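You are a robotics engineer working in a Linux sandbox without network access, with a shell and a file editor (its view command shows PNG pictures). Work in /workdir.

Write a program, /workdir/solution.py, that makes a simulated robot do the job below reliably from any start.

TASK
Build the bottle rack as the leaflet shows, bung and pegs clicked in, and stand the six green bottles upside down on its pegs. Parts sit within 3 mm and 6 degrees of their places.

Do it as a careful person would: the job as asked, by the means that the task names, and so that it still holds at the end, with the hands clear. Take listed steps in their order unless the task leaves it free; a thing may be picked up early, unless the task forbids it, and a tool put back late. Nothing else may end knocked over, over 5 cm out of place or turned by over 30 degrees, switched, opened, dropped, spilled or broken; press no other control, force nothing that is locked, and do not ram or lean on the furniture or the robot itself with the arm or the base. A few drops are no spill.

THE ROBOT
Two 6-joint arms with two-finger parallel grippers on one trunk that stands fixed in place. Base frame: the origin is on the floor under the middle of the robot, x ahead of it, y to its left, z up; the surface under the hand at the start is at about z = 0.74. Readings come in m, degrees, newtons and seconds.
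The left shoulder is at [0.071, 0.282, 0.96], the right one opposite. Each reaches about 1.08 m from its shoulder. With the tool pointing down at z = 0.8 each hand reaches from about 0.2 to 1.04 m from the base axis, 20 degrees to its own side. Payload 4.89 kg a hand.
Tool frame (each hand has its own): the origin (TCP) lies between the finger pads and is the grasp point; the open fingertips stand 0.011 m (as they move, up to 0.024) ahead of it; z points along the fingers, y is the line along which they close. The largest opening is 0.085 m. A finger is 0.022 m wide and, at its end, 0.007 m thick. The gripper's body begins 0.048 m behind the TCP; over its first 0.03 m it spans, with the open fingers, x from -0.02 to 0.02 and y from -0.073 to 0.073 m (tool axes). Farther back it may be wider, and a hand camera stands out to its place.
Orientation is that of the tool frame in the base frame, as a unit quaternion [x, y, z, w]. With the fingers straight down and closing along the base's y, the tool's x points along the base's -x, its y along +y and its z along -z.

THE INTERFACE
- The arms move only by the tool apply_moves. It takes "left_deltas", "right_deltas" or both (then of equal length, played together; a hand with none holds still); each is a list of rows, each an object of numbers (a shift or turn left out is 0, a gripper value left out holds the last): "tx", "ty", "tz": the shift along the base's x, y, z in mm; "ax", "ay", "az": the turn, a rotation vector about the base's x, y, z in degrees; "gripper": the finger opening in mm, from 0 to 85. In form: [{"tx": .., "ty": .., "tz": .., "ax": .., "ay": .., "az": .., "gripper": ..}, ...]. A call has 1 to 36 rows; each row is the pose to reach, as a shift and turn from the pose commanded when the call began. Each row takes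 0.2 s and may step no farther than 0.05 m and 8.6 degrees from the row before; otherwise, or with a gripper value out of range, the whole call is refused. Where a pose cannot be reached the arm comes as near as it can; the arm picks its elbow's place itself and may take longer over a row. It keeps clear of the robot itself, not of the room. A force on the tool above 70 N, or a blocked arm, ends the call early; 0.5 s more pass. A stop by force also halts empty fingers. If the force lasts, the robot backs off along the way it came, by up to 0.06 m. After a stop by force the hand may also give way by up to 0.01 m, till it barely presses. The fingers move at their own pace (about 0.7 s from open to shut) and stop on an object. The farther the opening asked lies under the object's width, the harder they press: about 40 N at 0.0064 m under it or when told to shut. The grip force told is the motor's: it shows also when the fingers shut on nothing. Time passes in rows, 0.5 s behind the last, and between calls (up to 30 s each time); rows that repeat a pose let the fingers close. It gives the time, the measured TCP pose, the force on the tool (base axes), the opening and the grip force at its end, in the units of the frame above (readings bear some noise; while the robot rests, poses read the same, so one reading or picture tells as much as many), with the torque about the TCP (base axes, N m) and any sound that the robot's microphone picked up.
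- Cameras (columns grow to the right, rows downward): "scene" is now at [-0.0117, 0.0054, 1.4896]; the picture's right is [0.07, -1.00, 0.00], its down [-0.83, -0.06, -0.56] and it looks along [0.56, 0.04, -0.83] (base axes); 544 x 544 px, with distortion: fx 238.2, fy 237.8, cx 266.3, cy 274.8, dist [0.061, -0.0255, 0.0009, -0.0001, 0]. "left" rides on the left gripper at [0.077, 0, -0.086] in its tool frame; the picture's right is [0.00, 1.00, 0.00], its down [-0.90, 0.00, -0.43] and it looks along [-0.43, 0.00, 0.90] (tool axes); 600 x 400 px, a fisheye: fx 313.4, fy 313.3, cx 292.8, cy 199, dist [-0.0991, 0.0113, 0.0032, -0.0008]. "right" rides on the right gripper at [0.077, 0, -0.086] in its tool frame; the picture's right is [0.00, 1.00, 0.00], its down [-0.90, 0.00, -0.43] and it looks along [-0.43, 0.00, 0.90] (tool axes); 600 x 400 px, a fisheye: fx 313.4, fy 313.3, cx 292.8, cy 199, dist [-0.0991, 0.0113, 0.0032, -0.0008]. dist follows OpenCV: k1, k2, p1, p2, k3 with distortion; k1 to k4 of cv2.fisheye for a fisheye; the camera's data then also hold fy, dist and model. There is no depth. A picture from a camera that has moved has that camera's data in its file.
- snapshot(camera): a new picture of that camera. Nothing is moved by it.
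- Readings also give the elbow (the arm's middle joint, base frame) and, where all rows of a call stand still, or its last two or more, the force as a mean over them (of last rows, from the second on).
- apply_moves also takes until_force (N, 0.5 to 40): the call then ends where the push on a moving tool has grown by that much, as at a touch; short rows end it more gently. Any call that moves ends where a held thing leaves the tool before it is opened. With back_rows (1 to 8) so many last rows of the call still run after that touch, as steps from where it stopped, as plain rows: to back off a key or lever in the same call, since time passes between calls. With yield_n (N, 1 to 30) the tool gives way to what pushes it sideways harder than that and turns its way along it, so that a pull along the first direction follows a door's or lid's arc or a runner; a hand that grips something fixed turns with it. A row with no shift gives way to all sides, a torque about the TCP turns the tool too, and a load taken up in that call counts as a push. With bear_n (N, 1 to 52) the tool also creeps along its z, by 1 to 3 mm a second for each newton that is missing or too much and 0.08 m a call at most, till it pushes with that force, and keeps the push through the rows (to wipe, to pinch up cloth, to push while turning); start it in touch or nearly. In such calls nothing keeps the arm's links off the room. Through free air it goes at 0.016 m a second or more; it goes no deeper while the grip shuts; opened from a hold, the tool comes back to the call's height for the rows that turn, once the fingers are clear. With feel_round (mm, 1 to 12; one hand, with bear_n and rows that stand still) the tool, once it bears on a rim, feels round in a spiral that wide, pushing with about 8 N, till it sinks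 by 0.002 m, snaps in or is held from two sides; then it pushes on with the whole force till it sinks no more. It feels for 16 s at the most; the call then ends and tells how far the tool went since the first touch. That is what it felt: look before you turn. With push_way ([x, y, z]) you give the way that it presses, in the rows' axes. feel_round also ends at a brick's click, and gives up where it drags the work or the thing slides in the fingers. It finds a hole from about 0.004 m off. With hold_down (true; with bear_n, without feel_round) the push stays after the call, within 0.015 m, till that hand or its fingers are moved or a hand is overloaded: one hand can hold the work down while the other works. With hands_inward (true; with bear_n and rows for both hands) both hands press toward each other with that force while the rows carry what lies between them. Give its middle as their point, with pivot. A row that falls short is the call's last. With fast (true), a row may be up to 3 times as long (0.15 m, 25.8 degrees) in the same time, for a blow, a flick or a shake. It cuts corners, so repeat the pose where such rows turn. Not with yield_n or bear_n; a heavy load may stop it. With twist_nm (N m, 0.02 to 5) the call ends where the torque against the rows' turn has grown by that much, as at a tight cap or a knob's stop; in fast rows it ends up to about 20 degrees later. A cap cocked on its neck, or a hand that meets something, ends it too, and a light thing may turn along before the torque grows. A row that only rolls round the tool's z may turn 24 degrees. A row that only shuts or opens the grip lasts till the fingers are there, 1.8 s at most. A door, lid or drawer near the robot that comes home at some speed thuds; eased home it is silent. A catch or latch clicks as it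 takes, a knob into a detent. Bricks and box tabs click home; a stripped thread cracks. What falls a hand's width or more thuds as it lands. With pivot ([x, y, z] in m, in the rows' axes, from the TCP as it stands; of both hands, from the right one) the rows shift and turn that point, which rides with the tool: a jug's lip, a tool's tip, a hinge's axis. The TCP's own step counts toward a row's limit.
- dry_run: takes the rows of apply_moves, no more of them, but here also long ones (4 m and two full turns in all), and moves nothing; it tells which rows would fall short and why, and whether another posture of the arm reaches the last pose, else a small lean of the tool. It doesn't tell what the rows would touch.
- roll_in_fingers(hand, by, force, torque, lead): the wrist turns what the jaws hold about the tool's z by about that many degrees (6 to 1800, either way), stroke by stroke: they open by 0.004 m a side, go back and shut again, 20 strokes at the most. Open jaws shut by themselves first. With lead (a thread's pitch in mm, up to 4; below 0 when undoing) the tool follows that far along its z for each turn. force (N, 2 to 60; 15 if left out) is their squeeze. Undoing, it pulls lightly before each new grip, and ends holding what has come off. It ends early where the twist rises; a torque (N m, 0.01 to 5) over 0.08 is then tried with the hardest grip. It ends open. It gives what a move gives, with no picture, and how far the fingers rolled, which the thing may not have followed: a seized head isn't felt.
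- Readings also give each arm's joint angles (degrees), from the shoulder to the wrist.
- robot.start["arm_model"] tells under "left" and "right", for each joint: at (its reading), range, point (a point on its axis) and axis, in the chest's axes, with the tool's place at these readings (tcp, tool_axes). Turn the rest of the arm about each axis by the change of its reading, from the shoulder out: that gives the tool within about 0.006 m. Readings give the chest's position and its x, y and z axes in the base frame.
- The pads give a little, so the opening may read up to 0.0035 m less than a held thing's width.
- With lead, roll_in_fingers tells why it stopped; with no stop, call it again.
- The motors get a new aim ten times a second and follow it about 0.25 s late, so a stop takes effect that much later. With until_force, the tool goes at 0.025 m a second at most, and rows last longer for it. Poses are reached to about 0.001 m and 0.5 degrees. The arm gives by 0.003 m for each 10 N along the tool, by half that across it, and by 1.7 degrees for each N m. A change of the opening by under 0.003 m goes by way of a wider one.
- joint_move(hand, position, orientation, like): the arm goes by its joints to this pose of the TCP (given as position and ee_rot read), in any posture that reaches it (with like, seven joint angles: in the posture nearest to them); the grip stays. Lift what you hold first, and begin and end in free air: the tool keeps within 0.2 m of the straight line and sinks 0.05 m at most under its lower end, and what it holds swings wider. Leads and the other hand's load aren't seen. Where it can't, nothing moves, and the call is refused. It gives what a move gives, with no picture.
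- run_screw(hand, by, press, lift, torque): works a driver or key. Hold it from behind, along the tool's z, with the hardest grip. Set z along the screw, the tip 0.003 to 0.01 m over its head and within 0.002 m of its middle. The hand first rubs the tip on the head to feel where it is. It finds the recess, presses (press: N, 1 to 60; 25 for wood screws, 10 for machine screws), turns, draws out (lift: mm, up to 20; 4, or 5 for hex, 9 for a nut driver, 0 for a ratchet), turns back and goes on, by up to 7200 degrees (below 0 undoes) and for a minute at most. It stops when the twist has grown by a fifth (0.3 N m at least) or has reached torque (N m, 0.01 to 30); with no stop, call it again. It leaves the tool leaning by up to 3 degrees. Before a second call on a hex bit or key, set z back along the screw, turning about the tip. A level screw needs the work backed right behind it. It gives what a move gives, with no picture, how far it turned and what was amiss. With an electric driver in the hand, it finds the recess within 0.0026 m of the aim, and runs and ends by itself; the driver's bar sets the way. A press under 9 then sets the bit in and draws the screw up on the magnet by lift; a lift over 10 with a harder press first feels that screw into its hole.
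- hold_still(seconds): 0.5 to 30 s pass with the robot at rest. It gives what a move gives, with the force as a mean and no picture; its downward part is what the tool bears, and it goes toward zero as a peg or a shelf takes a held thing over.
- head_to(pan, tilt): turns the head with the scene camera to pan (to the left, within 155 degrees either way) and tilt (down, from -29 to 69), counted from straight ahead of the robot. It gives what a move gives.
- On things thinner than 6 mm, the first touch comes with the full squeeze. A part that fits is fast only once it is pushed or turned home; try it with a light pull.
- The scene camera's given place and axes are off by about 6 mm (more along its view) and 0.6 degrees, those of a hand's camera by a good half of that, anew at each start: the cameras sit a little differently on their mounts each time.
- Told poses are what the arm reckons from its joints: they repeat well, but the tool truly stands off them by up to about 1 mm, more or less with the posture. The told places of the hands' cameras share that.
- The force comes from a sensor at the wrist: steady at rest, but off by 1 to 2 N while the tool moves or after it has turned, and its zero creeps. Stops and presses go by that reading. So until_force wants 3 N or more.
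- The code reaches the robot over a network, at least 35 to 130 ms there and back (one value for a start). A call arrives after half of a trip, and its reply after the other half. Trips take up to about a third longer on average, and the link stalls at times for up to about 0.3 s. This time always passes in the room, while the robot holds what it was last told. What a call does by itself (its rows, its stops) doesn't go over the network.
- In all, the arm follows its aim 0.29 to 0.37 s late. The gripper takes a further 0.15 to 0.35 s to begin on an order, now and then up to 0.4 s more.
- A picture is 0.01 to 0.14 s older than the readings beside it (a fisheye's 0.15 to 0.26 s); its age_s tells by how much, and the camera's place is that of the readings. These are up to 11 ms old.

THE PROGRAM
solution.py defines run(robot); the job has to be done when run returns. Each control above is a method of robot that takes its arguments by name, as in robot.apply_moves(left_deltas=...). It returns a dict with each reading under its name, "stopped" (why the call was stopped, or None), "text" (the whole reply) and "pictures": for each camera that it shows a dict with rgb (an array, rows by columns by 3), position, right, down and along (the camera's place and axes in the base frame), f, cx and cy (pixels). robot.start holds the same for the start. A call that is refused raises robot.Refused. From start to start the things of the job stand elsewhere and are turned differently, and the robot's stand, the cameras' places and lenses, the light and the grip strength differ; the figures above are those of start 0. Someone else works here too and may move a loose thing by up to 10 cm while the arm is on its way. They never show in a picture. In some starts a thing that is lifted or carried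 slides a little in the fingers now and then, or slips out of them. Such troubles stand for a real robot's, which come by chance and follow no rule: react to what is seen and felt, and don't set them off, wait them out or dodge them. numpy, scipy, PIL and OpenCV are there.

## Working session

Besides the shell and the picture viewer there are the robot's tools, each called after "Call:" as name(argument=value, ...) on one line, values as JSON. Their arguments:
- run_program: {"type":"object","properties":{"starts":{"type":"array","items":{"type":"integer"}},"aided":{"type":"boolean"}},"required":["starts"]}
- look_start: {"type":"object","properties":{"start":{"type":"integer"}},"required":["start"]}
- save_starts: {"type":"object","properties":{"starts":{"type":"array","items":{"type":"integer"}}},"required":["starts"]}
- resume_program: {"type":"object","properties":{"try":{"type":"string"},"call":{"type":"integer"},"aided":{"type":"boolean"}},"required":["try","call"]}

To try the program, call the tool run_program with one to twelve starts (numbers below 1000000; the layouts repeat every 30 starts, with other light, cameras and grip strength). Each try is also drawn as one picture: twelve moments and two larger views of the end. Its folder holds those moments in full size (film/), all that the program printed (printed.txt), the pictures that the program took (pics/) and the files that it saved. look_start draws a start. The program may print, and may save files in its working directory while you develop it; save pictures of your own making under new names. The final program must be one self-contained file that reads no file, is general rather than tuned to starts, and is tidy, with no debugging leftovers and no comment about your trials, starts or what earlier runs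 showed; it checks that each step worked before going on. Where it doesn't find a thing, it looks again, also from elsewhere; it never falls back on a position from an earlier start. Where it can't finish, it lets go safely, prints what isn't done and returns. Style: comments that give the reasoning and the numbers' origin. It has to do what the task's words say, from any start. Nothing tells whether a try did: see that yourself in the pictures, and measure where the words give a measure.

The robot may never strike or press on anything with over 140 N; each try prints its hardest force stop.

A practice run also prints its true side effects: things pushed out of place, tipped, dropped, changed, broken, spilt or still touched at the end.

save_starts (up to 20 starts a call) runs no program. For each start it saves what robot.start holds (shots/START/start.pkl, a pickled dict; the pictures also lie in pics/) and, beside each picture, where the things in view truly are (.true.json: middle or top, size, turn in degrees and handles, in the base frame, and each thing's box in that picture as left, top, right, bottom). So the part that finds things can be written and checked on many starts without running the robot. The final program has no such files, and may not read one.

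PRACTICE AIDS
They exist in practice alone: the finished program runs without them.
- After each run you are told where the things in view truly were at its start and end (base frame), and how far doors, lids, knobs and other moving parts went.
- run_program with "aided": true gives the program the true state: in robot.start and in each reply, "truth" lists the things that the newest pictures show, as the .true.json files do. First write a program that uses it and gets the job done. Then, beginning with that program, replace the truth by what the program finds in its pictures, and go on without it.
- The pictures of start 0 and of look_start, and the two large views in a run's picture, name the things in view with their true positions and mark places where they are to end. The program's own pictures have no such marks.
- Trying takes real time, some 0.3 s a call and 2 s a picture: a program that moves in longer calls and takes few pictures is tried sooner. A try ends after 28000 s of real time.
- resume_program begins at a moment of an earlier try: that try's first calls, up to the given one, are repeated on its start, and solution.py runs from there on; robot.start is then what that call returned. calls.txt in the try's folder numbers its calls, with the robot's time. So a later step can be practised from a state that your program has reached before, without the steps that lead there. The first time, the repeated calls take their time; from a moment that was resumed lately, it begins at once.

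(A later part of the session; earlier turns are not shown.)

```bash
cd /workdir && cat src/e_arm.py src/f_bench.py
```

```text
# Moving

# What a hand holds: the thing, where it sits in the tool frame, and the opening that it keeps.
Load = namedtuple("Load", "thing held gap")


class Arm:
    """One arm: its kinematics, its camera, and moves given as poses in the base frame."""

    def __init__(self, robot, name):
        self.robot, self.name = robot, name
        self.side = 1 if name == "left" else -1
        model = robot.start["arm_model"][name]
        point, lateral = np.array(model["point"]), np.array(model["axis"][1])
        self.base = point[0] + robot.start["chest position"]
        self.upper, self.fore = (np.linalg.norm(np.cross(point[b] - point[a], lateral)) for a, b in ((1, 3), (3, 4)))
        self.wrist_link = abs((point[6] - point[5]) @ model["axis"][5])
        self.wrist_offset = abs((point[6] - point[0]) @ lateral)
        self.tool_length = (model["tcp"] - point[5]) @ np.array(model["tool_axes"][2])
        self.pads = Thing(PADS, np.zeros(3))
        self.load = None
        self.makeshift = False      # the load is held in a way that only serves to set it down
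        self.clicked = False
        self.blocked = []           # poses that a tray's rim, the robot's own body or the like has barred
        self.way_back = []          # from the latest such stop to where that move began
        self.read(robot.start)
        self.commanded = self.position, self.axes
        self.pose = pose_of(self.position, self.axes)

    def read(self, reply):
        self.position = np.array(reply[self.name + "_position"])
        self.axes = Rotation.from_quat(reply[self.name + "_ee_rot"]).as_matrix()
        self.gap = reply[self.name + "_finger_gap"]
        self.pull = -reply.get(self.name + "_mean force", reply[self.name + "_wrist_force"])[2]
        self.clicked |= "snap" in str(reply.get("heard"))
        if self.load:
            self.load.thing.become(self.load.held.carried(self.position, self.axes))

    def grip(self, thing, width):
        """Shut the fingers on a thing. They centre it, and their pads give by up to 3.5 mm. The bung measures
        12 to 26 mm however it is caught, and is small enough to be set down unseen in a better place."""
        self.fingers(0)
        if not width - 0.004 < self.gap < width + 0.003:
            if not (thing.kind is BUNG and 0.011 < self.gap < 0.027):
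                raise Setback("the %s hand missed a %s" % (self.name, thing.kind.name))
            self.makeshift = True
        self.load = Load(thing, thing.relative_to(self.position, self.axes), self.gap)
        self.load.held.foot[1] = 0

    def measure_load(self, view, others):
        """See how a load that hangs from the hand has slid or swung in the fingers."""
        thing, frame = self.load.thing, about("z", self.pose[3])
        if thing.kind is BUNG:
            return      # black between black fingers, it shows too little of its outline
        guesses = [Thing(thing.kind, thing.foot - UP * slide, thing.axes).turned(
            frame @ about("y", swing) @ frame.T, self.position) for slide in (0, 0.006) for swing in (0, -5, 5)]
        spread = {RAIL: (1, 0.3, 2, 0, 0.7, 0.1), PEG: (0.7, 0.3, 3, 0.3, 1, 0),
                  BOTTLE: (1.5, 0.4, 4, 0.7, 2, 0.3)}[thing.kind]
        seen = best_fit(guesses, [view], spread, others, blur=6, pivot=self.position, frame=frame)
        # The fingers vouch for it, so less of a match will do: its like may stand right behind it.
        if seen.match > thing.kind.least_match / 2:
            self.load = self.load._replace(held=seen.relative_to(self.position, self.axes))
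            thing.become(seen)

    def has_lost_load(self, reported=False):
        if not self.load or not (reported or self.gap < self.load.gap / 2):
            return False
        self.load.thing.lost, self.load = True, None
        return True

    def besides_load(self, things):
        return [thing for thing in things if not (self.load and thing is self.load.thing)]

    def look(self):
        view = View(self.robot.snapshot(camera=self.name)["pictures"][self.name], self.position, self.axes, self.gap)
        view.calibrate(self.pads)
        return view

    def posture(self, pose):
        """Closed-form inverse kinematics, elbow up: how much reach is left, whether the joints
        allow the pose, and spheres round the wrist and the end of the forearm."""
        axes = axes_of(pose)
        wrist = pose[:3] - self.tool_length * axes[:, 2] - self.base
        radius = max(np.hypot(wrist[0], wrist[1]), self.wrist_offset)
        heading = np.arctan2(wrist[1], wrist[0]) + self.side * np.arcsin(self.wrist_offset / radius)
        ahead = np.array([np.cos(heading), np.sin(heading), 0.0])
        inward = self.side * np.array([ahead[1], -ahead[0], 0.0])
        pitch = np.arctan2(-axes[:, 2] @ ahead, -axes[2, 2])
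        link = np.cos(pitch) * ahead - np.sin(pitch) * UP
        roll = np.arctan2(link @ axes[:, 1], -link @ axes[:, 0])
        knee = wrist - self.wrist_link * link
        span = np.hypot(knee @ ahead, knee[2])
        elbow = np.arccos(np.clip((span ** 2 - self.upper ** 2 - self.fore ** 2)
                                  / (2 * self.upper * self.fore), -1, 1))
        forearm = np.arctan2(knee @ ahead, knee[2]) + np.arctan2(
            self.upper * np.sin(elbow), self.fore + self.upper * np.cos(elbow))
        # The joints' ranges less a margin; a tool square to the arm's plane is a singularity.
        allowed = (np.degrees(elbow) < 155 and -55 < np.degrees(forearm - pitch) < 262
                   and abs(axes[:, 2] @ inward) < 0.97 and abs(np.degrees(roll)) < 165 and radius > 0.22)
        end = knee - self.wrist_offset * inward
        back = -np.sin(forearm) * ahead - np.cos(forearm) * UP
        centres = [wrist, knee, knee - 0.02 * link, (knee + end) / 2, end, end + 0.08 * back, end + 0.16 * back]
        spheres = np.c_[self.base + np.array(centres), np.full(len(centres), 0.048)]
        return self.upper + self.fore - span, allowed, spheres

    def reaches(self, pose):
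        spare, allowed, _ = self.posture(pose)
        return allowed and spare >= 0.005

    def spheres(self, pose, gaps, load=None):
        local = np.vstack([hand_spheres(gap) for gap in np.ravel(gaps)] + ([load.held.spheres()] if load else []))
        return np.vstack([np.c_[pose[:3] + local[:, :3] @ axes_of(pose).T, local[:, 3]], self.posture(pose)[2]])

    def choose(self, options, gaps, rise, things):
        """Of (cost, pose) options, the best that can be come down to by the rise without touching the things at
        any of the gaps, or None. A quarter turn away from a relaxed wrist costs 1, and so does each 5 mm of
        room less than 25 mm; for the fingers, whose place is known better, each 1 mm less than 5 mm.
        Being like a pose that was blocked costs more than all of that."""
        obstacles, best = spheres_of(self.besides_load(things)), (np.inf, None)
        for cost, pose in sorted(options, key=lambda option: option[0]):
            heading = heading_of(pose[:3] - self.base)
            pose = pose_at(pose[:3], heading + wrap(pose[3] - heading), *pose[4:])
            cost += abs(pose[3] - heading / 2) / 90
            cost += 12 * sum(apart(pose, other) < 0.03 and abs(pose[3] - other[3]) < 35 for other in self.blocked)
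            if cost < best[0] and self.reaches(pose) and self.reaches(shifted(pose, UP * rise)):
                body = self.spheres(pose, gaps)
                bulk = body[body[:, 3] > 0.01]
                # All but the fingers must stay above the trays' rims, which are lower than the pan's.
                room = min(clearance(bulk, obstacles), (bulk[:, 2] - bulk[:, 3]).min() - TABLE_Z - PAN.height)
                least = min(room, clearance(body, obstacles))
                cost += max(0, 0.025 - room) / 0.005 + max(0, 0.005 - least) / 0.001
                if least > 0.001 and cost < best[0]:
                    best = cost, pose
        return best[1]

    @staticmethod
    def line(start, end, step=0.045):
        """Poses from start to end, in steps that one row may take (0.05 m and 8.6 degrees)."""
        probes = [axes_of(pose) for pose in np.linspace(start, end, 7)]
        arc = 6 * max(angle_between(a, b) for a, b in zip(probes, probes[1:]))
        rows = int(max(1, np.ceil(np.linalg.norm(end[:3] - start[:3]) / step), np.ceil(arc / 8.0)))
        return list(np.linspace(start, end, rows + 1)[1:])

    def play(self, poses, gap=None, settle=0, **options):
        """Run through poses and stand still for settle rows. Returns True if a touch that was asked for ended it."""
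        start, poses = self.pose, list(poses) + [poses[-1]] * settle
        if angle_between(axes_of(poses[0]), self.commanded[1]) > 8.5:
            poses.insert(0, self.pose)
        for first in range(0, len(poses), 36):
            part, rows = poses[first:first + 36], []
            for pose in part:
                turn = Rotation.from_matrix(axes_of(pose) @ self.commanded[1].T).as_rotvec(degrees=True)
                values = np.r_[(pose[:3] - self.commanded[0]) * 1000, turn]
                rows.append(dict(zip(("tx", "ty", "tz", "ax", "ay", "az"), values.tolist())))
            if gap is not None and first == 0:
                rows[0]["gripper"] = float(np.clip(gap * 1000, 0, 85))
            reply = self.robot.apply_moves(**{self.name + "_deltas": rows}, **options)
            self.read(reply)
            stopped, short = reply["stopped"] or "", "out of reach" in reply["text"]
            if stopped or short or "bear_n" in options:
                # Rows count from the commanded pose, which the robot resets in these cases.
                self.pose = min([self.pose] + part, key=lambda pose: angle_between(axes_of(pose), self.axes))
                self.take_measured_pose()
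            else:
                self.pose, self.commanded = part[-1], (part[-1][:3], axes_of(part[-1]))
            if self.has_lost_load("left the tool" in stopped):
                raise Setback("the %s hand's load slipped out" % self.name)
            if "as was asked" in stopped:
                return True
            if stopped or (short and np.linalg.norm(self.position - part[-1][:3]) > 0.01):
                reached = np.linalg.norm(np.array(poses)[:, :3] - self.position, axis=1).argmin()
                self.blocked.append(poses[-1])
                self.way_back = poses[:reached][::-1] + [start]
                raise Setback(stopped or "the %s arm fell short" % self.name)
        return False

    def back_off(self):
        way_back, self.way_back = self.way_back, []
        if way_back:
            self.play(self.line(self.pose, way_back[0]) + way_back[1:])

    def take_measured_pose(self):
        self.pose = np.r_[self.position, self.pose[3:]]
        self.commanded = self.position, self.axes

    def move(self, pose, step=0.035, **options):
        return self.play(self.line(self.pose, pose, step), **options)

    def lift(self, height, **options):
        self.move(shifted(self.pose, UP * height), 0.015, **options)

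    def move_exactly(self, pose, **options):
        """Move through free air, and take out what earlier stops have left of an offset."""
        for _ in range(2):
            self.move(pose, 0.02, settle=2, **options)
            if np.linalg.norm(self.position - pose[:3]) < 0.0006 and angle_between(axes_of(pose), self.axes) < 0.4:
                break
            self.take_measured_pose()

    def lower(self, pose, force):
        """Go gently toward a pose until something resists. Returns by how much the hand stays above it."""
        for _ in range(4):
            height = self.position[2]
            touched = self.move(pose, 0.005, settle=1, until_force=force)
            # A glancing touch ends the call as well, so only a stop without headway counts.
            if not touched or height - self.position[2] < 0.003 or self.position[2] - pose[2] < 0.002:
                break
        return self.position[2] - pose[2]

    def fingers(self, gap):
        self.play([self.pose], gap=gap, settle=1)

    def release(self, gap):
        self.load = None
        self.fingers(gap)
        self.take_measured_pose()

    def within_reach(self, pose):
        """The pose, drawn in if it is too far, or pushed out if the elbow would fold beyond 155 degrees."""
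        inward = unit((self.base - pose[:3]) * [1, 1, 0])
        for _ in range(8):
            spare = self.posture(pose)[0]
            if 0.004 <= spare <= 0.637:
                break
            pose = shifted(pose, (np.clip(spare, 0.005, 0.63) - spare) * inward)
        return pose

    def travel(self, goal, things, gap=None, lowest=0.0):
        """Go up, across and down, at the least height that clears the things well, and come to rest."""
        start, things = self.pose, self.besides_load(things)
        across = [start] + self.line(start, goal, 0.04)
        obstacles, loose = spheres_of(things), spheres_of(thing for thing in things if thing.kind is not LEAFLET)
        # Loose things may have been shifted by up to 0.1 m since they were seen, so a long way allows
        # for that. With a load it allows for less, as what is carried low does not fall far.
        slack = min(0.03 if self.load else 0.1, apart(start, goal) / 2)
        lowest, best = max(lowest, min(start[2], goal[2])), (-np.inf, None)
        for height in np.arange(lowest, max(1.22, lowest + 0.01), 0.015):
            level = [self.within_reach(shifted(pose, UP * max(0, height - pose[2]))) for pose in across]
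            body = np.vstack([self.spheres(pose, max(self.gap, gap or 0), self.load) for pose in level])
            room = min(clearance(body, obstacles), clearance(body, loose, slack),
                       (body[:, 2] - body[:, 3]).min() - TABLE_Z - 0.01)
            if room > best[0] + 0.002:
                best = room, level
            if room > 0.015:
                break
        poses = []
        for a, b in zip([start] + best[1], best[1] + [goal]):
            if not np.allclose(a, b):
                poses += self.line(a, b)
        self.play(poses or [goal], gap=gap, settle=2)
        self.take_measured_pose()


# Keeping track of what is where

# What there is to find. Things with a colour of their own come first, as they hide parts of the others.
COUNTS = {BOTTLE: 6, PEG: 6, PAN: 1, LEAFLET: 1, RAIL: 2, BUNG: 1}
SAFE_Z = 1.11                         # the fingers pass 0.08 m over the leaflet, which is the tallest thing
# Places from which every part of the table is seen at least twice; each hand ends out of the other's way.
SURVEY = {"left": ((0.72, 0.35), (0.47, 0.15), (0.42, 0.5)),
          "right": ((0.72, -0.2), (0.72, -0.45), (0.47, -0.1), (0.42, -0.5))}


class Seat:
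    """A place in the rack, given on the thing in another seat, and the thing that is known to be in it."""

    def __init__(self, kind, base=None, offset=(0, 0, 0), axes=np.eye(3)):
        self.kind, self.base, self.local = kind, base, Thing(kind, offset, axes)
        self.thing = None

    def wanted(self):
        return self.local.carried(self.base.thing.foot, self.base.thing.axes)

    def holds(self, thing):
        """Whether a thing is in this seat. A rail between its ribs and a bottle round its peg have some
        1 mm of play and are off by 8 mm or more otherwise, which leaves room for the errors of measuring."""
        if thing is None or thing.kind is not self.kind or self.base.thing is None:
            return False
        ends = [(0.13, 0, 0), (-0.13, 0, 0)] if self.kind is RAIL else [UP * self.kind.height * 0.7]
        off = cdist(thing.at(ends), self.wanted().at(ends)).min(1).max()
        return off < (0.008 if self.kind is BOTTLE else 0.004) and abs(thing.tilt - self.local.tilt) < 9


class Bench:
    """What is believed to stand where, and the looking that keeps it true."""

    def __init__(self, arms):
        self.arms, self.things, self.surveys = arms, [], 0
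        self.homes = []             # the loose things as they were first seen
        self.bare = []              # points on the table that are well clear of trays and edges
        self.mirages = []           # finds that a close look has refuted
        self.doubted = []           # things, as they stood when a close picture failed to show them
        self.hemmed = []            # things for which room is being made
        self.snagged = []           # things, as they stood when something else came up with them
        self.pan = Seat(PAN)
        rails = [Seat(RAIL, self.pan, offset) for offset in RAIL_SEATS]
        pegs = [[Seat(PEG, rail, (x, 0, PEG_SEAT_Z)) for x in STUDS] for rail in rails]
        bottles = [[Seat(BOTTLE, peg, UP * (BOTTLE_SEAT_Z + BOTTLE.height), about("x", 180)) for peg in row]
                   for row in pegs]
        self.steps = {"the bung": [Seat(BUNG, self.pan, BUNG_SEAT)],
                      "the first rail": rails[:1], "the second rail": rails[1:],
                      "the first row of pegs": pegs[0], "the second row of pegs": pegs[1],
                      "the first row of bottles": bottles[0], "the second row of bottles": bottles[1]}
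        self.seats = [seat for step in self.steps.values() for seat in step]

    def besides(self, thing):
        return [other for other in self.things if other is not thing]

    def loose(self):
        fixed = [seat.thing for seat in self.seats] + [arm.load.thing for arm in self.arms if arm.load]
        return [thing for thing in self.things if thing not in fixed]

    def missing(self):
        counts = {kind: count - sum(thing.kind is kind for thing in self.things) for kind, count in COUNTS.items()}
        return {kind: count for kind, count in counts.items() if count}

    def is_stuck(self, thing):
        return sum(overlaps(thing, [other]) for other in self.snagged) > 1

    def next_seats(self):
        """The empty seats of the first step that is not done, leaving out what a stuck thing makes impossible."""
        spent = [seat.kind for seat in self.seats if seat.thing] + [t.kind for t in self.loose() if self.is_stuck(t)]
        steps = [[seat for seat in step if seat.base.thing and not seat.thing] for step in self.steps.values()
                 if spent.count(step[0].kind) < COUNTS[step[0].kind]]
        return next(filter(None, steps), [])

    def resting_places(self, thing):
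        """(cost, place) options to put a thing down: upright where one of its kind has stood, on bare table, or
        where the rails have lain, in a tray that it cannot roll out of. There it may also be left in another way,
        to be taken anew. A bottle, being wider than a rail, goes between the two rails' places."""
        kind, others = thing.kind, spheres_of(self.besides(thing))
        places = [(0, home) for home in self.homes if home.kind is kind and home.tilt < 1]
        spots = [[home.at((x, 0, 0)) for x in (0, 0.06, -0.06)] for home in self.homes
                 if home.kind is RAIL and (kind is not BOTTLE or home.lowest > TABLE_Z + FLOOR / 2)]
        if kind is RAIL:
            places += [(36, Thing(RAIL, home.foot, home.axes @ about("x", 180)).put_on(home.foot))
                       for _, home in places]
        else:
            places += [(4, Thing(kind, spot)) for spot in sorted(self.bare, key=lambda at: apart(at, thing.foot))[:30]]
            # Lying, it points to the middle of the arms' reach, as the hand that stands it up leans that way.
            places += [(tilt / 5, Thing(kind, spot, about("ZY", [180 * (spot[0] > 0.6) + turn, tilt])).put_on(spot))
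                       for spot in (np.mean(spots, 0) if spots and kind is BOTTLE else np.reshape(spots, (-1, 3)))
                       for tilt in {BUNG: (0,), PEG: (0, 98), BOTTLE: (0, 90, 180)}[kind]
                       for turn in ((30, -30) if tilt % 180 else (0,))]
        # The open hand needs 0.075 m to either side of what it takes.
        rooms = [(cost, place, clearance(place.spheres(), others)) for cost, place in places
                 if clearance(place.spheres(), spheres_of(self.hemmed)) > 0.08]
        ample = 0.14 if kind is BUNG else 0.07      # the bung may topple and then need a leaning hand
        return [(cost + max(0, ample - room) / 0.01 + 5 * apart(place.foot, thing.foot), place)
                for cost, place, room in rooms if room > 0.005]

    def update(self, thing, measured):
        """Take a new measure of a thing; what is seated on it goes along."""
        thing.become(measured)
        for seat in self.seats:
            if seat.thing and seat.base.thing is thing:
                self.update(seat.thing, seat.wanted())

    def make_way_for(self, worker=None, goal=None):
        """Take the other hands aside, and farther if the worker is or comes near. A load stays over the table."""
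        for arm in self.arms:
            x, y, slant = (self.pan.thing.foot[0], 0.4, arm.pose[4]) if arm.load else (0.42, 0.5, 0)
            aside = arm.within_reach(pose_at((x, arm.side * y, SAFE_Z), 0, slant))
            if worker and not arm.load:
                body = np.vstack([worker.spheres(pose, 0) for pose in (worker.pose, goal) if pose is not None])
                if min(apart(aside, sphere) for sphere in body) < 0.2:
                    aside = shifted(aside, (-0.16, arm.side * 0.08, 0.05))
            if arm is not worker and np.linalg.norm(arm.position - aside[:3]) > 0.01:
                arm.travel(aside, self.things)

    def survey(self):
        """Look over the whole table with both hands, from other places each time."""
        ahead, yaw = ((0, 0), (0.1, 40), (-0.06, -40))[self.surveys % 3]
        views = []
        for arm in self.arms:
            if self.surveys:
                self.make_way_for(arm)
            own = []
            for x, y in SURVEY[arm.name]:
                arm.travel(arm.within_reach(pose_at((x + ahead, y, SAFE_Z), yaw)), self.things, 0.085, SAFE_Z)
                own.append(arm.look())
            if not arm.pads.convincing:
                arm.pads = max(arm.pads, seeming_pads(own), key=lambda pads: pads.convincing)
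                for view in own:
                    view.calibrate(arm.pads)
            views += own
        self.review(views, REACH)
        self.surveys += 1
        points = grid(REACH, 0.01, 0)
        room = ndimage.distance_transform_edt(vote(views, "blue", points, self.things) > 0.4, 0.01)
        self.bare = points[::3, ::3][room[::3, ::3] > 0.04]
        self.homes += [copy.copy(thing) for thing in self.loose() if not overlaps(thing, self.homes)
                       and sum(home.kind is thing.kind for home in self.homes) < COUNTS[thing.kind]]

    def look_round(self, point, distance):
        """Pictures of a place from three sides, taken with a free hand from this far if there is room."""
        arm = min(self.arms, key=lambda arm: (bool(arm.load), apart(arm.position, point)))
        point, views = np.r_[point[:2], TABLE_Z], []
        for side in (-60, 0, 60):
            aims = [pose_at(point, heading_of(point - arm.base) + side * share, slant)
                    for share in (1, 0.6, 1.4) for slant in (-10, 0, 10, 20, 30)]
            options = [(abs(aim[4]) / 10 + abs(aim[3] - aims[0][3]) / 8 + 30 * more,
                        shifted(aim, -axes_of(aim) @ (CAMERA_AT + CAMERA_ALONG * (distance + more))))
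                       for aim in aims for more in (0, 0.04, 0.08, 0.12, 0.16)]
            pose = arm.choose(options, 0.085, 0, self.things)
            if pose is not None:
                self.make_way_for(arm, pose)
                arm.travel(pose, self.things, 0.085)
                views.append(arm.look())
        return views

    def inspect(self, point):
        """Review what is round a place, and the whole table if something stays missing.
        From 0.36 m a picture takes in the whole pan, at about 1 mm a pixel."""
        views = self.look_round(point, 0.36)
        if len(views) > 1:
            self.review(views, square(point, 0.3))
        if self.missing() and not any(arm.load for arm in self.arms):
            self.survey()
        if self.missing():
            self.mirages.clear()

    def examine(self, thing):
        """Find a small thing anew from close by, to tell how it lies and on what."""
        views, thing.tumbled = self.look_round(thing.middle, 0.2), False
        if len(views) > 1:
            found = find(thing.kind, views, square(thing.middle, thing.kind.height + 0.03), self.besides(thing))
            if found:
                thing.become(found[0])
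            elif self.doubt(thing):
                self.things.remove(thing)
                self.mirages.append(thing)
                raise Setback("a close look shows no %s where one was seen" % thing.kind.name)

    def doubt(self, thing):
        """Whether it counts that a close picture fails to show a thing. It does not if the thing has since been
        seen anew in that place, for then it was hidden by the hand's shadow or by a neighbour."""
        first = not overlaps(thing, self.doubted)
        self.doubted.append(copy.copy(thing))
        return first

    def review(self, views, area):
        """Bring the beliefs in line with pictures of an area: drop what is not there, find what is missing."""
        loose = self.loose()
        for thing in sorted(self.things, key=lambda thing: (thing.kind in ROUND, thing.kind is RAIL)):
            within = all(area[:2] < thing.foot[:2]) and all(thing.foot[:2] < area[2:])
            if within and thing.kind is not LEAFLET and (thing in loose or thing.kind is RAIL):
                seen = fit(thing, views, (3, 3, 0, 0, 0, 1), self.besides(thing), 2.5 if thing.kind is RAIL else 4)
                if seen.seen > 1 and seen.certain and thing.tilt < 1:
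                    self.update(thing, seen)
                elif thing.kind is PAN:
                    self.follow_pan(seen, views)
                elif seen.seen > 1.3 and thing in loose:
                    self.things.remove(thing)
        self.review_bottles_on_pegs(views)
        for kind, count in self.missing().items():
            # An open drain is as dark as the bung, and must not be taken for it.
            drains = [fit(drain_of(pan), views, (2, 2, 0, 0, 0, 0)) for pan in self.things if pan.kind is PAN]
            decoys = self.mirages + [drain for drain in drains if drain.certain or not self.surveys]
            for thing in find(kind, views, area, self.things + decoys, count):
                thing.tumbled = thing.tilt > 1 or self.surveys > 0
                self.things.append(self.take_pan(thing, views) if kind is PAN else thing)
        for seat in self.seats:
            if seat.thing is None and seat.kind in (RAIL, BOTTLE):
                seat.thing = next(filter(seat.holds, self.loose()), None)

    def review_bottles_on_pegs(self, views):
        """See that the bottles on the rack are still there, and whether a missing one has dropped onto a peg."""
        for seat in self.seats:
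            if seat.kind is BOTTLE and seat.thing:
                if sum(view.lacks(seat.thing, self.besides(seat.thing)) for view in views) > 1:
                    self.things.remove(seat.thing)
                    seat.thing = None
            elif seat.kind is BOTTLE and seat.base.thing and BOTTLE in self.missing():
                seen = fit(seat.wanted(), views, (2, 2, 0, 1, 1, 0), self.besides(seat.base.thing))
                if seen.seen > 0.5 and seen.convincing:
                    seat.thing = seat.wanted()
                    self.things.append(seat.thing)

    def take_pan(self, found, views):
        """Turn the pan's x toward its drain, which its outline does not tell."""
        ways = [Thing(PAN, found.foot, found.axes @ about("z", turn)) for turn in (0, 180)]
        self.pan.thing = max(ways, key=lambda way: fit(drain_of(way), views, (2, 2, 0, 0, 0, 0), self.things).match)
        return self.pan.thing

    def follow_pan(self, in_place, views):
        """A pan that fits badly in its place is partly covered, or has been shifted; a tray farther off is not it."""
        pan = self.pan.thing
        found = find(PAN, views, square(pan.foot, 0.3), self.besides(pan))
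        best = max([in_place] + [other for other in found if apart(other.foot, pan.foot) < 0.15],
                   key=lambda other: other.match)
        if best.convincing and best.seen > 1:
            self.update(pan, Thing(PAN, best.foot, about("z", pan.yaw + wrap(best.yaw - pan.yaw, 180))))

    def confirm(self, target, view):
        """Measure the target, if any, anew in a close picture, and see that the things round it are still there."""
        gone = [thing for thing in self.loose() if thing.kind in ROUND and thing is not target
                and apart(thing.foot, view.tool[0]) < 0.3 and view.lacks(thing, self.besides(thing))]
        if target:
            seen = refit(target, view, self.besides(target))
            if seen.seen > 0.25 and seen.convincing:
                self.update(target, seen)
            elif seen.seen > 0.25:
                gone.insert(0, target)
        gone = list(filter(self.doubt, gone))
        if gone:
            raise Setback("a %s is not where it was seen" % gone[0].kind.name)
```

```bash
cd /workdir && cat src/g_job.py; cat dev/build.sh; sed -n 25,70p dev/mock.py
```

```text
# Ways to take and to put things

# The width at which a thing is taken, the opening to come with, the rise from which the fingers clear it,
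# whether work can go on with this grip or the thing must be put down first, and the (cost, pose) options.
Grip = namedtuple("Grip", "width opening rise direct poses")
LET_GO = 0.012                        # by so much the fingers open from a thing that they have put down
WEIGHTS = {BUNG: 0.1, RAIL: 0.8, PEG: 0.2, BOTTLE: 1.7}      # N, as the wrist feels them


def upright_grip(thing, width, opening, rise, floor, lead, slants, direct=True):
    """A grip from above, with the pads' lowest corner at floor over the thing's foot and its axis
    crossing the pads by lead ahead of the TCP. The first of the slants is preferred. A rail may be
    taken a little off its middle, to keep the knuckles from a neighbour."""
    yaws, shifts = ((0, 180), (0, 0.02, -0.02, 0.04, -0.04)) if thing.kind is RAIL else (range(0, 360, 10), (0,))
    poses = []
    for slant, yaw, shift in itertools.product(slants, yaws, shifts):
        sine, cosine = np.sin(np.radians(slant)), np.cos(np.radians(slant))
        point = thing.at((shift, 0, floor + (fingertip(width) - lead) * cosine + 0.011 * abs(sine)))
        axes = thing.axes @ axes_of(pose_at(point, yaw, slant))
        poses.append((2 * slants.index(slant) + 50 * abs(shift), pose_of(point - lead * axes[:, 2], axes)))
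    return Grip(width, opening, rise, direct, poses)


def fallen_grip(thing, width, opening, rise, heights, depth, slants=(-150, 150)):
    """A grip across a fallen thing at one of the heights along its axis, with the pads' lowest corner by up to
    depth under it. The slants count from its axis: the smaller they are, the easier it is to stand it up."""
    poses = []
    for height, yaw, slant in itertools.product(heights, (0, 180), range(slants[0], slants[1] + 1, 5)):
        point = thing.along(height)
        axes = thing.axes @ axes_of(pose_at(point, yaw, slant))
        sine, cosine = axes[2, 0], -axes[2, 2]
        if cosine < 0.5:
            continue
        inset = min(0.018, min(depth, point[2] - thing.lowest - 0.002) / (cosine + abs(sine)))
        tcp = point - axes @ (-np.sign(sine) * np.clip(0.011 - inset, 0, 0.02 * abs(sine)), 0, fingertip(width) - inset)
        palm = np.c_[tcp + [(0.02, 0, -0.048), (-0.02, 0, -0.048)] @ axes.T, (0, 0)]
        if clearance(palm, thing.spheres()) > 0:
            poses.append((abs(slant) / 20 + 3 * (1 - cosine) + 3 * heights.index(height), pose_of(tcp, axes)))
    return Grip(width, opening, rise, False, poses)


def rail_grips(rail):
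    if rail.tilt < 50:
        return [upright_grip(rail, 0.046, opening, 0.05, 0.007, 0.016, (0, 15, -15), rail.tilt < 1)
                for opening in ((0.054,) if rail.tilt < 1 else (0.07, 0.054))]
    if rail.tilt > 130:
        # With a slant of 30 degrees it can be handed over just like a bottle, which turns it.
        as_it_lies = Thing(RAIL, rail.along(0.014), rail.axes @ about("x", 180))
        return [upright_grip(as_it_lies, 0.046, 0.064, 0.05, 0.002, 0.016, (30,)),
                upright_grip(as_it_lies, 0.046, 0.056, 0.05, 0.005, 0.016, (0, 15, -15), False)]
    side = np.sign(rail.axes[2, 1])
    as_it_lies = Thing(RAIL, rail.at((0, -side * 0.023, 0.007)), rail.axes @ about("x", -90 * side))
    return [upright_grip(as_it_lies, 0.014, 0.04, 0.05, 0.03, 0.016, (0, 15, -15), False)]


def grips_for(thing):
    """The ways to take a thing as it stands or lies, the best first."""
    if thing.kind is RAIL:
        return rail_grips(thing)
    if thing.tilt < 20:
        # The slant takes the palm off the top of a peg or bottle, and gives the camera a view of its foot.
        how = {BUNG: (0.0125, 0.04, 0.04, 0.0125, 0.012, (0, 15, 25)),      # by its knob
               PEG: (0.015, 0.04, 0.065, 0.034, 0.0, (25, 15, 35)),
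               BOTTLE: (0.026, 0.06, 0.05, 0.1265, 0.007, (30,))}           # by its neck
        return [upright_grip(thing, *how[thing.kind])]
    if thing.kind is BOTTLE:
        return [fallen_grip(thing, 0.056, 0.074, 0.08, (0.07,), 0.026, (-70, 60)),
                fallen_grip(thing, 0.056, 0.07, 0.08, (0.08,), 0.026, (65, 85)),
                fallen_grip(thing, 0.056, 0.064, 0.08, (0.06, 0.08, 0.04, 0.015), 0.01)]
    if thing.kind is PEG:
        # The upper half of its foot stands out above a rail or a rim that its shaft lies against.
        return [fallen_grip(thing, 0.015, 0.03, 0.05, (0.038,), 0.01, (-60, 50)),
                fallen_grip(thing, 0.015, 0.026, 0.05, (0.034,), 0.01, (-120, 120)),
                fallen_grip(thing, 0.03, 0.042, 0.05, (0.006,), 0.005),
                fallen_grip(thing, 0.03, 0.042, 0.05, (0.006,), -0.0005)]
    # The bung is taken by its flange or, being as long as it is wide, in whatever way there is room for.
    shifts = 0.005 * np.array([(0, 0, 0), (1, 0, 0), (-1, 0, 0), (0, 1, 0), (0, -1, 0), (0, 0, 1), (0, 0, 2)])
    return ([fallen_grip(thing, 0.022, 0.036, 0.04, (0.0085,), 0.007, (-most, most)) for most in (50, 150)]
            + [upright_grip(Thing(BUNG, foot), 0.022, 0.038, 0.04, 0.003, 0.016, (0, 20, 35), False)
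               for foot in np.r_[thing.middle[:2], thing.lowest] + shifts])


def placings(load, wanted, cost=0.0):
    """The (cost, pose) options that bring a load to where it is wanted, as it sits in the fingers now. Close over
    the table the hand can only lean so far; a rail then drops flat from the tilt that is left, and the bung
    either stands or topples into a new try."""
    leans = {BUNG: [(45, 20, 360), (45, 0, 360), (20, 10, 360)], RAIL: [(40, 45, 55)]}.get(wanted.kind, [(90, 10, 2)])
    turns = range(0, 360, 180 if wanted.kind is RAIL else 360 if 20 < wanted.tilt < 160 else 10)
    for (slant, swing, tolerance), turn in itertools.product(leans, turns):
        exact = pose_of(np.zeros(3), about("z", turn) @ wanted.axes @ load.held.axes.T)
        pose = np.r_[exact[:4], np.clip(exact[4:], (-slant, -swing), (slant, swing))]
        tilt, carried = np.linalg.norm(exact - pose), load.held.carried(pose[:3], axes_of(pose))
        if tilt <= tolerance:
            resting = carried.put_on(np.r_[wanted.middle[:2], wanted.lowest])
            yield cost + tilt / 5, shifted(pose, resting.foot - carried.foot)


# The job


class Job:
    """Works through the leaflet one move at a time. Each move is chosen from what the hands hold
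    and the seats lack, so after a setback the work goes on from whatever state the pictures show."""

    def __init__(self, robot):
        self.robot = robot
        self.arms = self.left, self.right = Arm(robot, "left"), Arm(robot, "right")
        self.bench = Bench(self.arms)
        self.focus = None             # the place of the latest work
        self.misfits = set()          # (thing, seat) pairs that went home without a click
        self.fumbles = []             # numbers of the grips that have failed since one held
        self.push = 15                # N; twice what a click takes

    def build(self):
        moves, troubled, most_done = 0, False, 0
        # Trying every peg on a stud takes up to 11 moves, and getting a fallen thing back about 8.
        while moves < 45:
            moves, done = moves + 1, sum(bool(seat.thing) for seat in self.bench.seats)
            if done > most_done:
                moves, most_done = 0, done
                self.bench.doubted.clear()
            try:
                if troubled:
                    self.recover()
                    troubled = False
                elif self.bench.missing() and self.bench.surveys < 2:
                    self.bench.survey()
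                elif PAN in self.bench.missing():
                    raise Setback("the pan is not in sight")
                elif self.bench.next_seats():
                    self.advance(self.bench.next_seats())
                else:
                    self.bench.inspect(self.bench.pan.thing.foot)
                    if not self.bench.next_seats():
                        return
            except (Setback, self.robot.Refused) as setback:
                print("Setback: %s." % setback)
                troubled = True

    def recover(self):
        """Let what fell come to rest, free the empty hands, and see how things stand."""
        reply = self.robot.hold_still(seconds=3)
        for arm in self.arms:
            arm.read(reply)
            arm.take_measured_pose()
            arm.has_lost_load()
            arm.back_off()
        for thing in [thing for thing in self.bench.things if thing.lost]:
            self.bench.things.remove(thing)
            self.focus = thing.middle
        self.free_empty_hands()
        if self.focus is None:
            self.bench.survey()
        else:
            self.bench.inspect(self.focus)

    def free_empty_hands(self):
        """Open the fingers from whatever they have caught, and draw back a hand that reaches in sideways."""
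        for arm in self.arms:
            if not arm.load and arm.gap < 0.08:
                arm.release(arm.gap + 0.015)
            if not arm.load and abs(arm.pose[5]) > 45:
                arm.move(shifted(arm.pose, (0, arm.side * 0.08, 0)))

    def advance(self, seats):
        """Make the next move toward filling one of these seats, the farthest first."""
        seats = sorted(seats, key=lambda seat: -apart(seat.wanted().foot, self.right.base))

        def seats_for(thing):
            return [seat for seat in seats if seat.kind is thing.kind and (thing, seat) not in self.misfits]

        useless = [arm for arm in self.arms if arm.load and (arm.makeshift or not seats_for(arm.load.thing))]
        if useless:
            self.set_down(useless[0])
        elif self.right.load:
            seat = seats_for(self.right.load.thing)[0]
            {BUNG: self.click_in, RAIL: self.lay_rail, PEG: self.click_in, BOTTLE: self.stand_on_peg}[seat.kind](seat)
        elif self.left.load:
            self.hand_over()
        else:
            parts = [thing for thing in self.bench.loose() if thing.kind in WEIGHTS and not self.bench.is_stuck(thing)]
            if self.misfits and not any(map(seats_for, parts)):
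                self.misfits.clear()
                self.push = min(self.push + 5, 30)
            self.fetch(seats[0].kind, parts, list(filter(seats_for, parts)))

    def approach(self, arm, target, options, gaps, rise):
        """Bring the hand by the rise over the best of the poses that options() gives, with room for the fingers
        at these gaps, and measure the target and the load from there. Returns that pose as corrected."""
        for _ in range(3):
            pose = arm.choose(options(), gaps, rise, self.bench.besides(target))
            if pose is None:
                raise Setback("the %s hand has no room or no reach" % arm.name)
            self.focus = pose[:3]
            self.bench.make_way_for(arm, pose)
            arm.travel(shifted(pose, UP * rise), self.bench.things, None if arm.load else np.max(gaps))
            view = arm.look()
            if arm.load:
                arm.measure_load(view, self.bench.besides(arm.load.thing))
            self.bench.confirm(target, view)
            corrected = min((option for _, option in options()), default=pose, key=lambda option:
                            angle_between(axes_of(option), axes_of(pose)) + 1000 * apart(option, pose))
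            corrected[3] = pose[3] + wrap(corrected[3] - pose[3])
            if apart(corrected, pose) < 0.006:
                return corrected
        raise Setback("the measures under the %s hand do not settle" % arm.name)

    def fetch(self, kind, parts, fitting):
        """Pick up a part that has fallen, since it may lie in the way, or else the nearest of the
        fitting ones. If none of them can be got at, pick up a neighbour that hems them in."""
        needed = [thing for thing in parts if thing.tilt > 1]
        needed += sorted((thing for thing in fitting if thing not in needed),
                         key=lambda thing: (not thing.tumbled, apart(thing.foot, self.bench.pan.thing.foot)))
        neighbours = [thing for thing in parts
                      if thing not in needed and clearance(thing.spheres(), spheres_of(needed)) < 0.05]
        for thing in needed + neighbours:
            if thing.tumbled and thing.kind in (BUNG, PEG):
                self.bench.examine(thing)
            self.bench.hemmed = needed if thing in neighbours else []
            if self.take(thing):
                return
        raise Setback("no %s is within sight and reach" % kind.name)

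    def take(self, thing):
        """Lift a thing, if there is room and reach. What the hand that needs it cannot get,
        the other one takes, to put it down in a better place. Grips that failed are tried last."""
        user, helper = self.arms if thing.kind is BOTTLE or thing.kind is RAIL and thing.tilt > 130 else self.arms[::-1]
        grips, others = grips_for(thing), self.bench.besides(thing)
        for number, arm in itertools.product(sorted(range(len(grips)), key=self.fumbles.count), (user, helper)):
            width, opening, rise, direct, poses = grips[number]
            pose = arm.choose(poses, (opening, width), rise, others)
            if pose is None:
                continue
            arm.makeshift = arm is helper or not direct or bool(self.bench.hemmed)
            load = Load(thing, thing.relative_to(pose[:3], axes_of(pose)), width)
            if arm.makeshift and arm.choose(self.ways_down(load), width + LET_GO, 0.04, others) is None:
                continue
            pose = self.approach(arm, thing, lambda: grips_for(thing)[number].poses, (opening, width), rise)
            self.fumbles.append(number)
            if arm.lower(pose, 8) > 0.005:
                arm.blocked.append(pose)
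                raise Setback("something is in the way of the %s hand" % arm.name)
            arm.grip(thing, width)
            self.lift_off(arm, rise)
            self.fumbles.clear()
            return True
        return False

    def lift_off(self, arm, rise):
        """Lift the load, weighing it on the way. A thing that is jammed on a tray or in the pan would drag that over
        the table, so it is put back. Either adds 3 N or more, while the reading is good to about 1 N."""
        thing, idle = arm.load.thing, max(arm.pull, 0)      # less than zero means that the grip presses it down
        arm.lift(0.02, settle=3)
        if arm.pull - idle > WEIGHTS[thing.kind] + 2.2:
            arm.lift(-0.02)
            arm.release(arm.load.gap + LET_GO)
            self.bench.snagged.append(copy.copy(thing))
            raise Setback("a %s is stuck to what it stands on" % thing.kind.name)
        arm.lift(rise - 0.02)

    def ways_down(self, load):
        return [option for cost, place in self.bench.resting_places(load.thing)
                for option in placings(load, place, cost)]

    def set_down(self, arm):
        """Put the load on a free place near by, upright if the grip allows."""
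        thing, opening = arm.load.thing, arm.load.gap + LET_GO
        pose = self.approach(arm, None, lambda: self.ways_down(arm.load), opening, 0.04)
        if arm.lower(shifted(pose, -UP * 0.006), 4) > 0.025:
            raise Setback("something is in the way of a %s" % thing.kind.name)
        arm.release(opening)
        thing.become(min((place for _, place in self.bench.resting_places(thing)),
                         key=lambda place: 1000 * apart(place.foot, thing.foot) + abs(place.tilt - thing.tilt)))
        thing.tumbled = arm.makeshift
        arm.lift(0.06)

    def click_in(self, seat):
        """Press the bung or a peg home. Pegs look alike but do not each catch on every stud, so one that goes
        down in silence is drawn off again. One that stays high has missed: the chamfers take in 2 mm."""
        arm, thing = self.right, self.right.load.thing
        for nudge in ((0, 0), (0.002, 0), (-0.002, 0), (0, 0.002), (0, -0.002)):
            pose = self.approach(arm, seat.base.thing, lambda: placings(arm.load, seat.wanted()), 0.035, 0.05)
            arm.clicked = False
            arm.move_exactly(shifted(pose, about("z", pose[3]) @ (*nudge, 0.013)))      # studs are 9 mm high
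            arm.play([arm.pose], settle=12, bear_n=self.push, push_way=[0, 0, -1])
            if arm.clicked:
                self.let_go_in(seat, 0.035)
                return
            home = thing.kind is PEG and arm.position[2] - pose[2] < 0.004
            arm.lift(0.03)
            if home:
                break
        self.misfits.add((thing, seat))

    def let_go_in(self, seat, opening):
        seat.thing = self.right.load.thing
        self.right.release(opening)
        seat.thing.become(seat.wanted())
        self.right.lift(0.05, settle=1)

    def lay_rail(self, seat):
        """Lower a rail between its ribs, whose chamfers take in 3 mm. It hides the pan's ends from the camera, so
        if it stays high it is tried to either side along its length. It counts as seated once pictures show it so."""
        arm, rail = self.right, self.right.load.thing
        pose = self.approach(arm, seat.base.thing, lambda: placings(arm.load, seat.wanted()), 0.056, 0.04)
        for nudge in (0, -0.003, 0.003, 0):
            nudged = shifted(pose, about("z", pose[3]) @ (nudge, 0, 0))
            arm.move_exactly(shifted(nudged, UP * 0.017))
            if arm.lower(shifted(nudged, -UP * 0.003), 8) < 0.007:
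                break
        if arm.position[2] - pose[2] > 0.011:      # higher than on top of the ribs
            raise Setback("something is in the way of a rail")
        arm.release(0.056)
        rail.become(seat.wanted())
        arm.lift(0.04)
        self.bench.inspect(self.bench.pan.thing.foot)
        if seat.thing is None:
            raise Setback("a rail has not gone down between its ribs")

    def hand_over(self):
        """Pass a bottle, or a rail that has overturned, from the left hand to the right, level and above the
        rack. Both close vertically, since a bottle's weight would turn it between pads that closed sideways."""
        left, right, thing = self.left, self.right, self.left.load.thing
        # Over the table, within the left arm's reach, and 20 degrees off the right wrist's singularity.
        self.focus = place = np.array([np.clip(self.bench.pan.thing.foot[0], 0.52, 0.6), 0.1, 1.02])
        left.travel(pose_at(place + UP * 0.1, 110, 30), self.bench.things)
        right.travel(pose_at(place + (0, -0.37, 0.04), 0, 30), self.bench.things, 0.085)
        left.move(pose_at(place, 180, 30, 90))
        left.makeshift = True      # if this fails, a new grip is more promising than a repeat
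        if thing.kind is BOTTLE:
            right.move(pose_at(thing.along(-0.068), 0, 30, 90), settle=2)
            seen = fit(thing, [right.look()], (2, 5, 1, 1, 0, 4), blur=8, pivot=left.position)
            if not seen.convincing:
                raise Setback("the bottle in the left hand is not where it should be")
            thing.become(seen)
            point, width = thing.along(0.012), 0.056
        else:
            # As deep as the left hand's fingers and beside them, on the side of the rail's middle.
            to_middle = thing.along(0.007) - place
            point, width = place + (np.copysign(0.04, to_middle[0]), 2 * to_middle[1], 0), 0.046
            right.move(pose_at(point - (0, 0.08, 0), 0, 30, 90))
        right.move_exactly(pose_at(point, 0, 30, 90))
        right.makeshift = thing.kind is RAIL
        right.grip(thing, width)
        left.release(0.06)
        left.move(shifted(left.pose, (0, 0.08, 0)))
        self.bench.make_way_for(right)
        right.move(pose_at(place + (0, -0.17, 0.09), 0, 30))

    def stand_on_peg(self, seat):
        """Lower a bottle over its peg until its mouth is felt to land, and see that it stays when let go."""
        arm, bottle = self.right, self.right.load.thing
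        pose = self.approach(arm, seat.base.thing, lambda: placings(arm.load, seat.wanted()), 0.068, 0.09)
        arm.move_exactly(shifted(pose, UP * 0.076))      # the peg reaches 67 mm into the bottle
        arm.lower(shifted(pose, -UP * 0.016), 6)
        # Its length in the fingers is only known to 7 mm, being seen end-on.
        if not -0.014 < arm.position[2] - pose[2] < 0.012:
            arm.move(shifted(pose, UP * 0.09), 0.01)
            raise Setback("a bottle has not landed on the foot of its peg")
        self.let_go_in(seat, 0.068)
        if arm.look().lacks(bottle, self.bench.besides(bottle)):
            seat.thing, bottle.lost = None, True
            raise Setback("a bottle has not stayed on its peg")

    def finish(self):
        """Put down what the hands hold, take them clear, and tell how far the job got."""
        for arm in self.arms:
            for way in (self.set_down, self.set_down, self.set_down_below):
                with contextlib.suppress(Setback, self.robot.Refused):
                    if arm.load:
                        way(arm)
        with contextlib.suppress(Setback, self.robot.Refused):
            self.free_empty_hands()
            self.bench.make_way_for()
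        undone = ["%s (%d of %d in place)" % (name, sum(bool(seat.thing) for seat in seats), len(seats))
                  for name, seats in self.bench.steps.items() if not all(seat.thing for seat in seats)]
        print("Not done: %s." % ", ".join(undone) if undone else "The rack is built and holds the six bottles.")

    @staticmethod
    def set_down_below(arm):
        arm.lower(shifted(arm.pose, UP * (TABLE_Z - arm.load.thing.lowest)), 4)
        arm.release(arm.load.gap + LET_GO)


def run(robot):
    job = Job(robot)
    try:
        job.build()
    finally:
        job.finish()
# build.sh [spy [drops-dict]]
cd /workdir; cat src/*.py > solution.py
[ -n "$1" ] && cat dev/spy.py >> solution.py
[ -n "$2" ] && python -c "import sys; print(open('dev/drops.py').read().replace('%s', sys.argv[1], 1))" "$2" >> solution.py
python -c "import solution" && echo built; date
        s.P={h:(a.position,a.axes) for h,a in s.arm.items()}; s.g={'left':.085,'right':.085}; s.held={}
        s.t=0; s.calls=0; s.pics=0; s.log=[]; s.heard=None; s.minroom=(1,)
        s.camerr={h:(rng.normal(0,0.002,3),Rotation.from_rotvec(rng.normal(0,0.2,3),degrees=True).as_matrix()) for h in s.P}
        s.slip_at=set(rng.integers(1,110,slips)); s.move_at=set(rng.integers(8,50,moves)); s.carries=0; s.rays={}
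    def say(s,*a): s.log.append(' '.join(map(str,(s.calls,)+a)))
    def floor(s,p,me=None):
        z=0.74
        if any(abs(p[0]-x)<0.16 and abs(p[1]-y)<0.128 for x,y in s.trays): z=0.744
        for t in s.T:
            l=(np.r_[p[:2],t.foot[2]]-t.foot)@t.axes
            if t is me or t.foot[2]>0.76: continue
            if t.kind is PAN and abs(l[0])<0.148 and abs(l[1])<0.1: z=max(z,0.744)
            if t.kind is RAIL and abs(l[0])<0.132 and abs(l[1])<0.023: z=max(z,t.foot[2]+0.014)
        return z
    def rep(s,text='',stopped=None):
        r=dict(stopped=stopped,text=text,time_s=s.t,pictures={})
        if s.heard: r['heard']=s.heard; s.heard=None
        for h,(p,R) in s.P.items(): r.update({h+'_position':list(p),h+'_ee_rot':Rotation.from_matrix(R).as_quat(),h+'_finger_gap':s.g[h]})
        return r
    def hold_still(s,seconds): s.t+=seconds; s.calls+=1; return s.rep()
    def snapshot(s,camera):
        s.pics+=1; s.calls+=1
        if s.pics in s.move_at: s.meddle(camera)
        r=s.rep(); p,R=s.P[camera]; d=dict(s.start['pictures'][camera])
        A=np.array([[0,1,0],[-0.903,0,-0.4298],[-0.4298,0,0.903]]).T
        d.update(position=p+R@CAMERA_AT,right=R@A[:,0],down=R@A[:,1],along=R@A[:,2]); r['pictures']={camera:d}
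        if not s.render: return r
        v=REAL['View'].__new__(REAL['View']); e,E=s.camerr[camera]; v.origin=p+R@(CAMERA_AT+e); v.axes=R@E@A
        v.focal=np.array([d['f'],d['fy']])*2; v.centre=np.array([d['cx'],d['cy']])*2+.5; v.distortion=np.r_[np.array(d['dist'])[::-1],1.0]
        if camera not in s.rays:
            u=(np.dstack(np.meshgrid(np.arange(600),np.arange(400)))-[d['cx'],d['cy']])/[d['f'],d['fy']]; rd=np.linalg.norm(u,axis=2)+1e-9
            th=np.linspace(0,1.5,200); a=np.interp(rd,th*np.polyval(v.distortion,th**2),th); s.rays[camera]=np.float32(np.dstack([u*(np.sin(a)/rd)[...,None],np.cos(a)]))
        w=s.rays[camera]@np.float32(v.axes.T); k=(0.74-v.origin[2])/np.minimum(w[...,2],-1e-3); X,Y=v.origin[0]+k*w[...,0],v.origin[1]+k*w[...,1]
        im=np.full((400,600,3),(110,100,90),np.uint8); a=s.table; im[(X>a[0])&(Y>a[1])&(X<a[2])&(Y<a[3])]=(70,100,140)
        for x,y in s.trays: im[(abs(X-x)<0.16)&(abs(Y-y)<0.128)]=(150,150,152)
        im=cv2.resize(im,None,fx=2,fy=2)
        C={PAN:(225,220,212),DRAIN:(20,20,20),RAIL:(85,85,92),BUNG:(22,22,24),PEG:(170,40,30),BOTTLE:(60,105,45),LEAFLET:(215,210,200)}
        def paint(piece,c): cv2.fillPoly(im,[np.int32(v.project(v.rim(piece)[0])*16)],c,shift=4)
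        for t in sorted(s.T+[drain_of(s.pan)],key=lambda t:({PAN:0,DRAIN:1,LEAFLET:2,RAIL:3 if t.foot[2]<0.77 else 5}.get(t.kind,4),-np.linalg.norm(t.middle-v.origin))):
            if unit(t.middle-v.origin)@v.axes[:,2]>0.25:
                for i,q in enumerate(t.kind.pieces): paint(t.at(q),(45,45,50) if t.kind is RAIL and i else C[t.kind])
        for q in hand_pieces(s.g[camera])[2:]: paint(p+(q*[.9,.95,1]-[0,0,.004])@R.T,(12,12,12))
        for q in PADS.pieces: paint(p+(q+[0,np.sign(q[0,1])*(s.g[camera]/2-0.0425),fingertip(s.g[camera])-fingertip(0.085)])@R.T,(25,25,25))
        im=cv2.GaussianBlur(np.float32(cv2.resize(im,(600,400),interpolation=cv2.INTER_AREA)),(0,0),0.7)
        d['rgb']=np.uint8(np.clip(im+s.rng.normal(0,2,im.shape),0,255)); s.lastpic=d['rgb']; return r
    def scatter(s,t,centre,reach,make):
```

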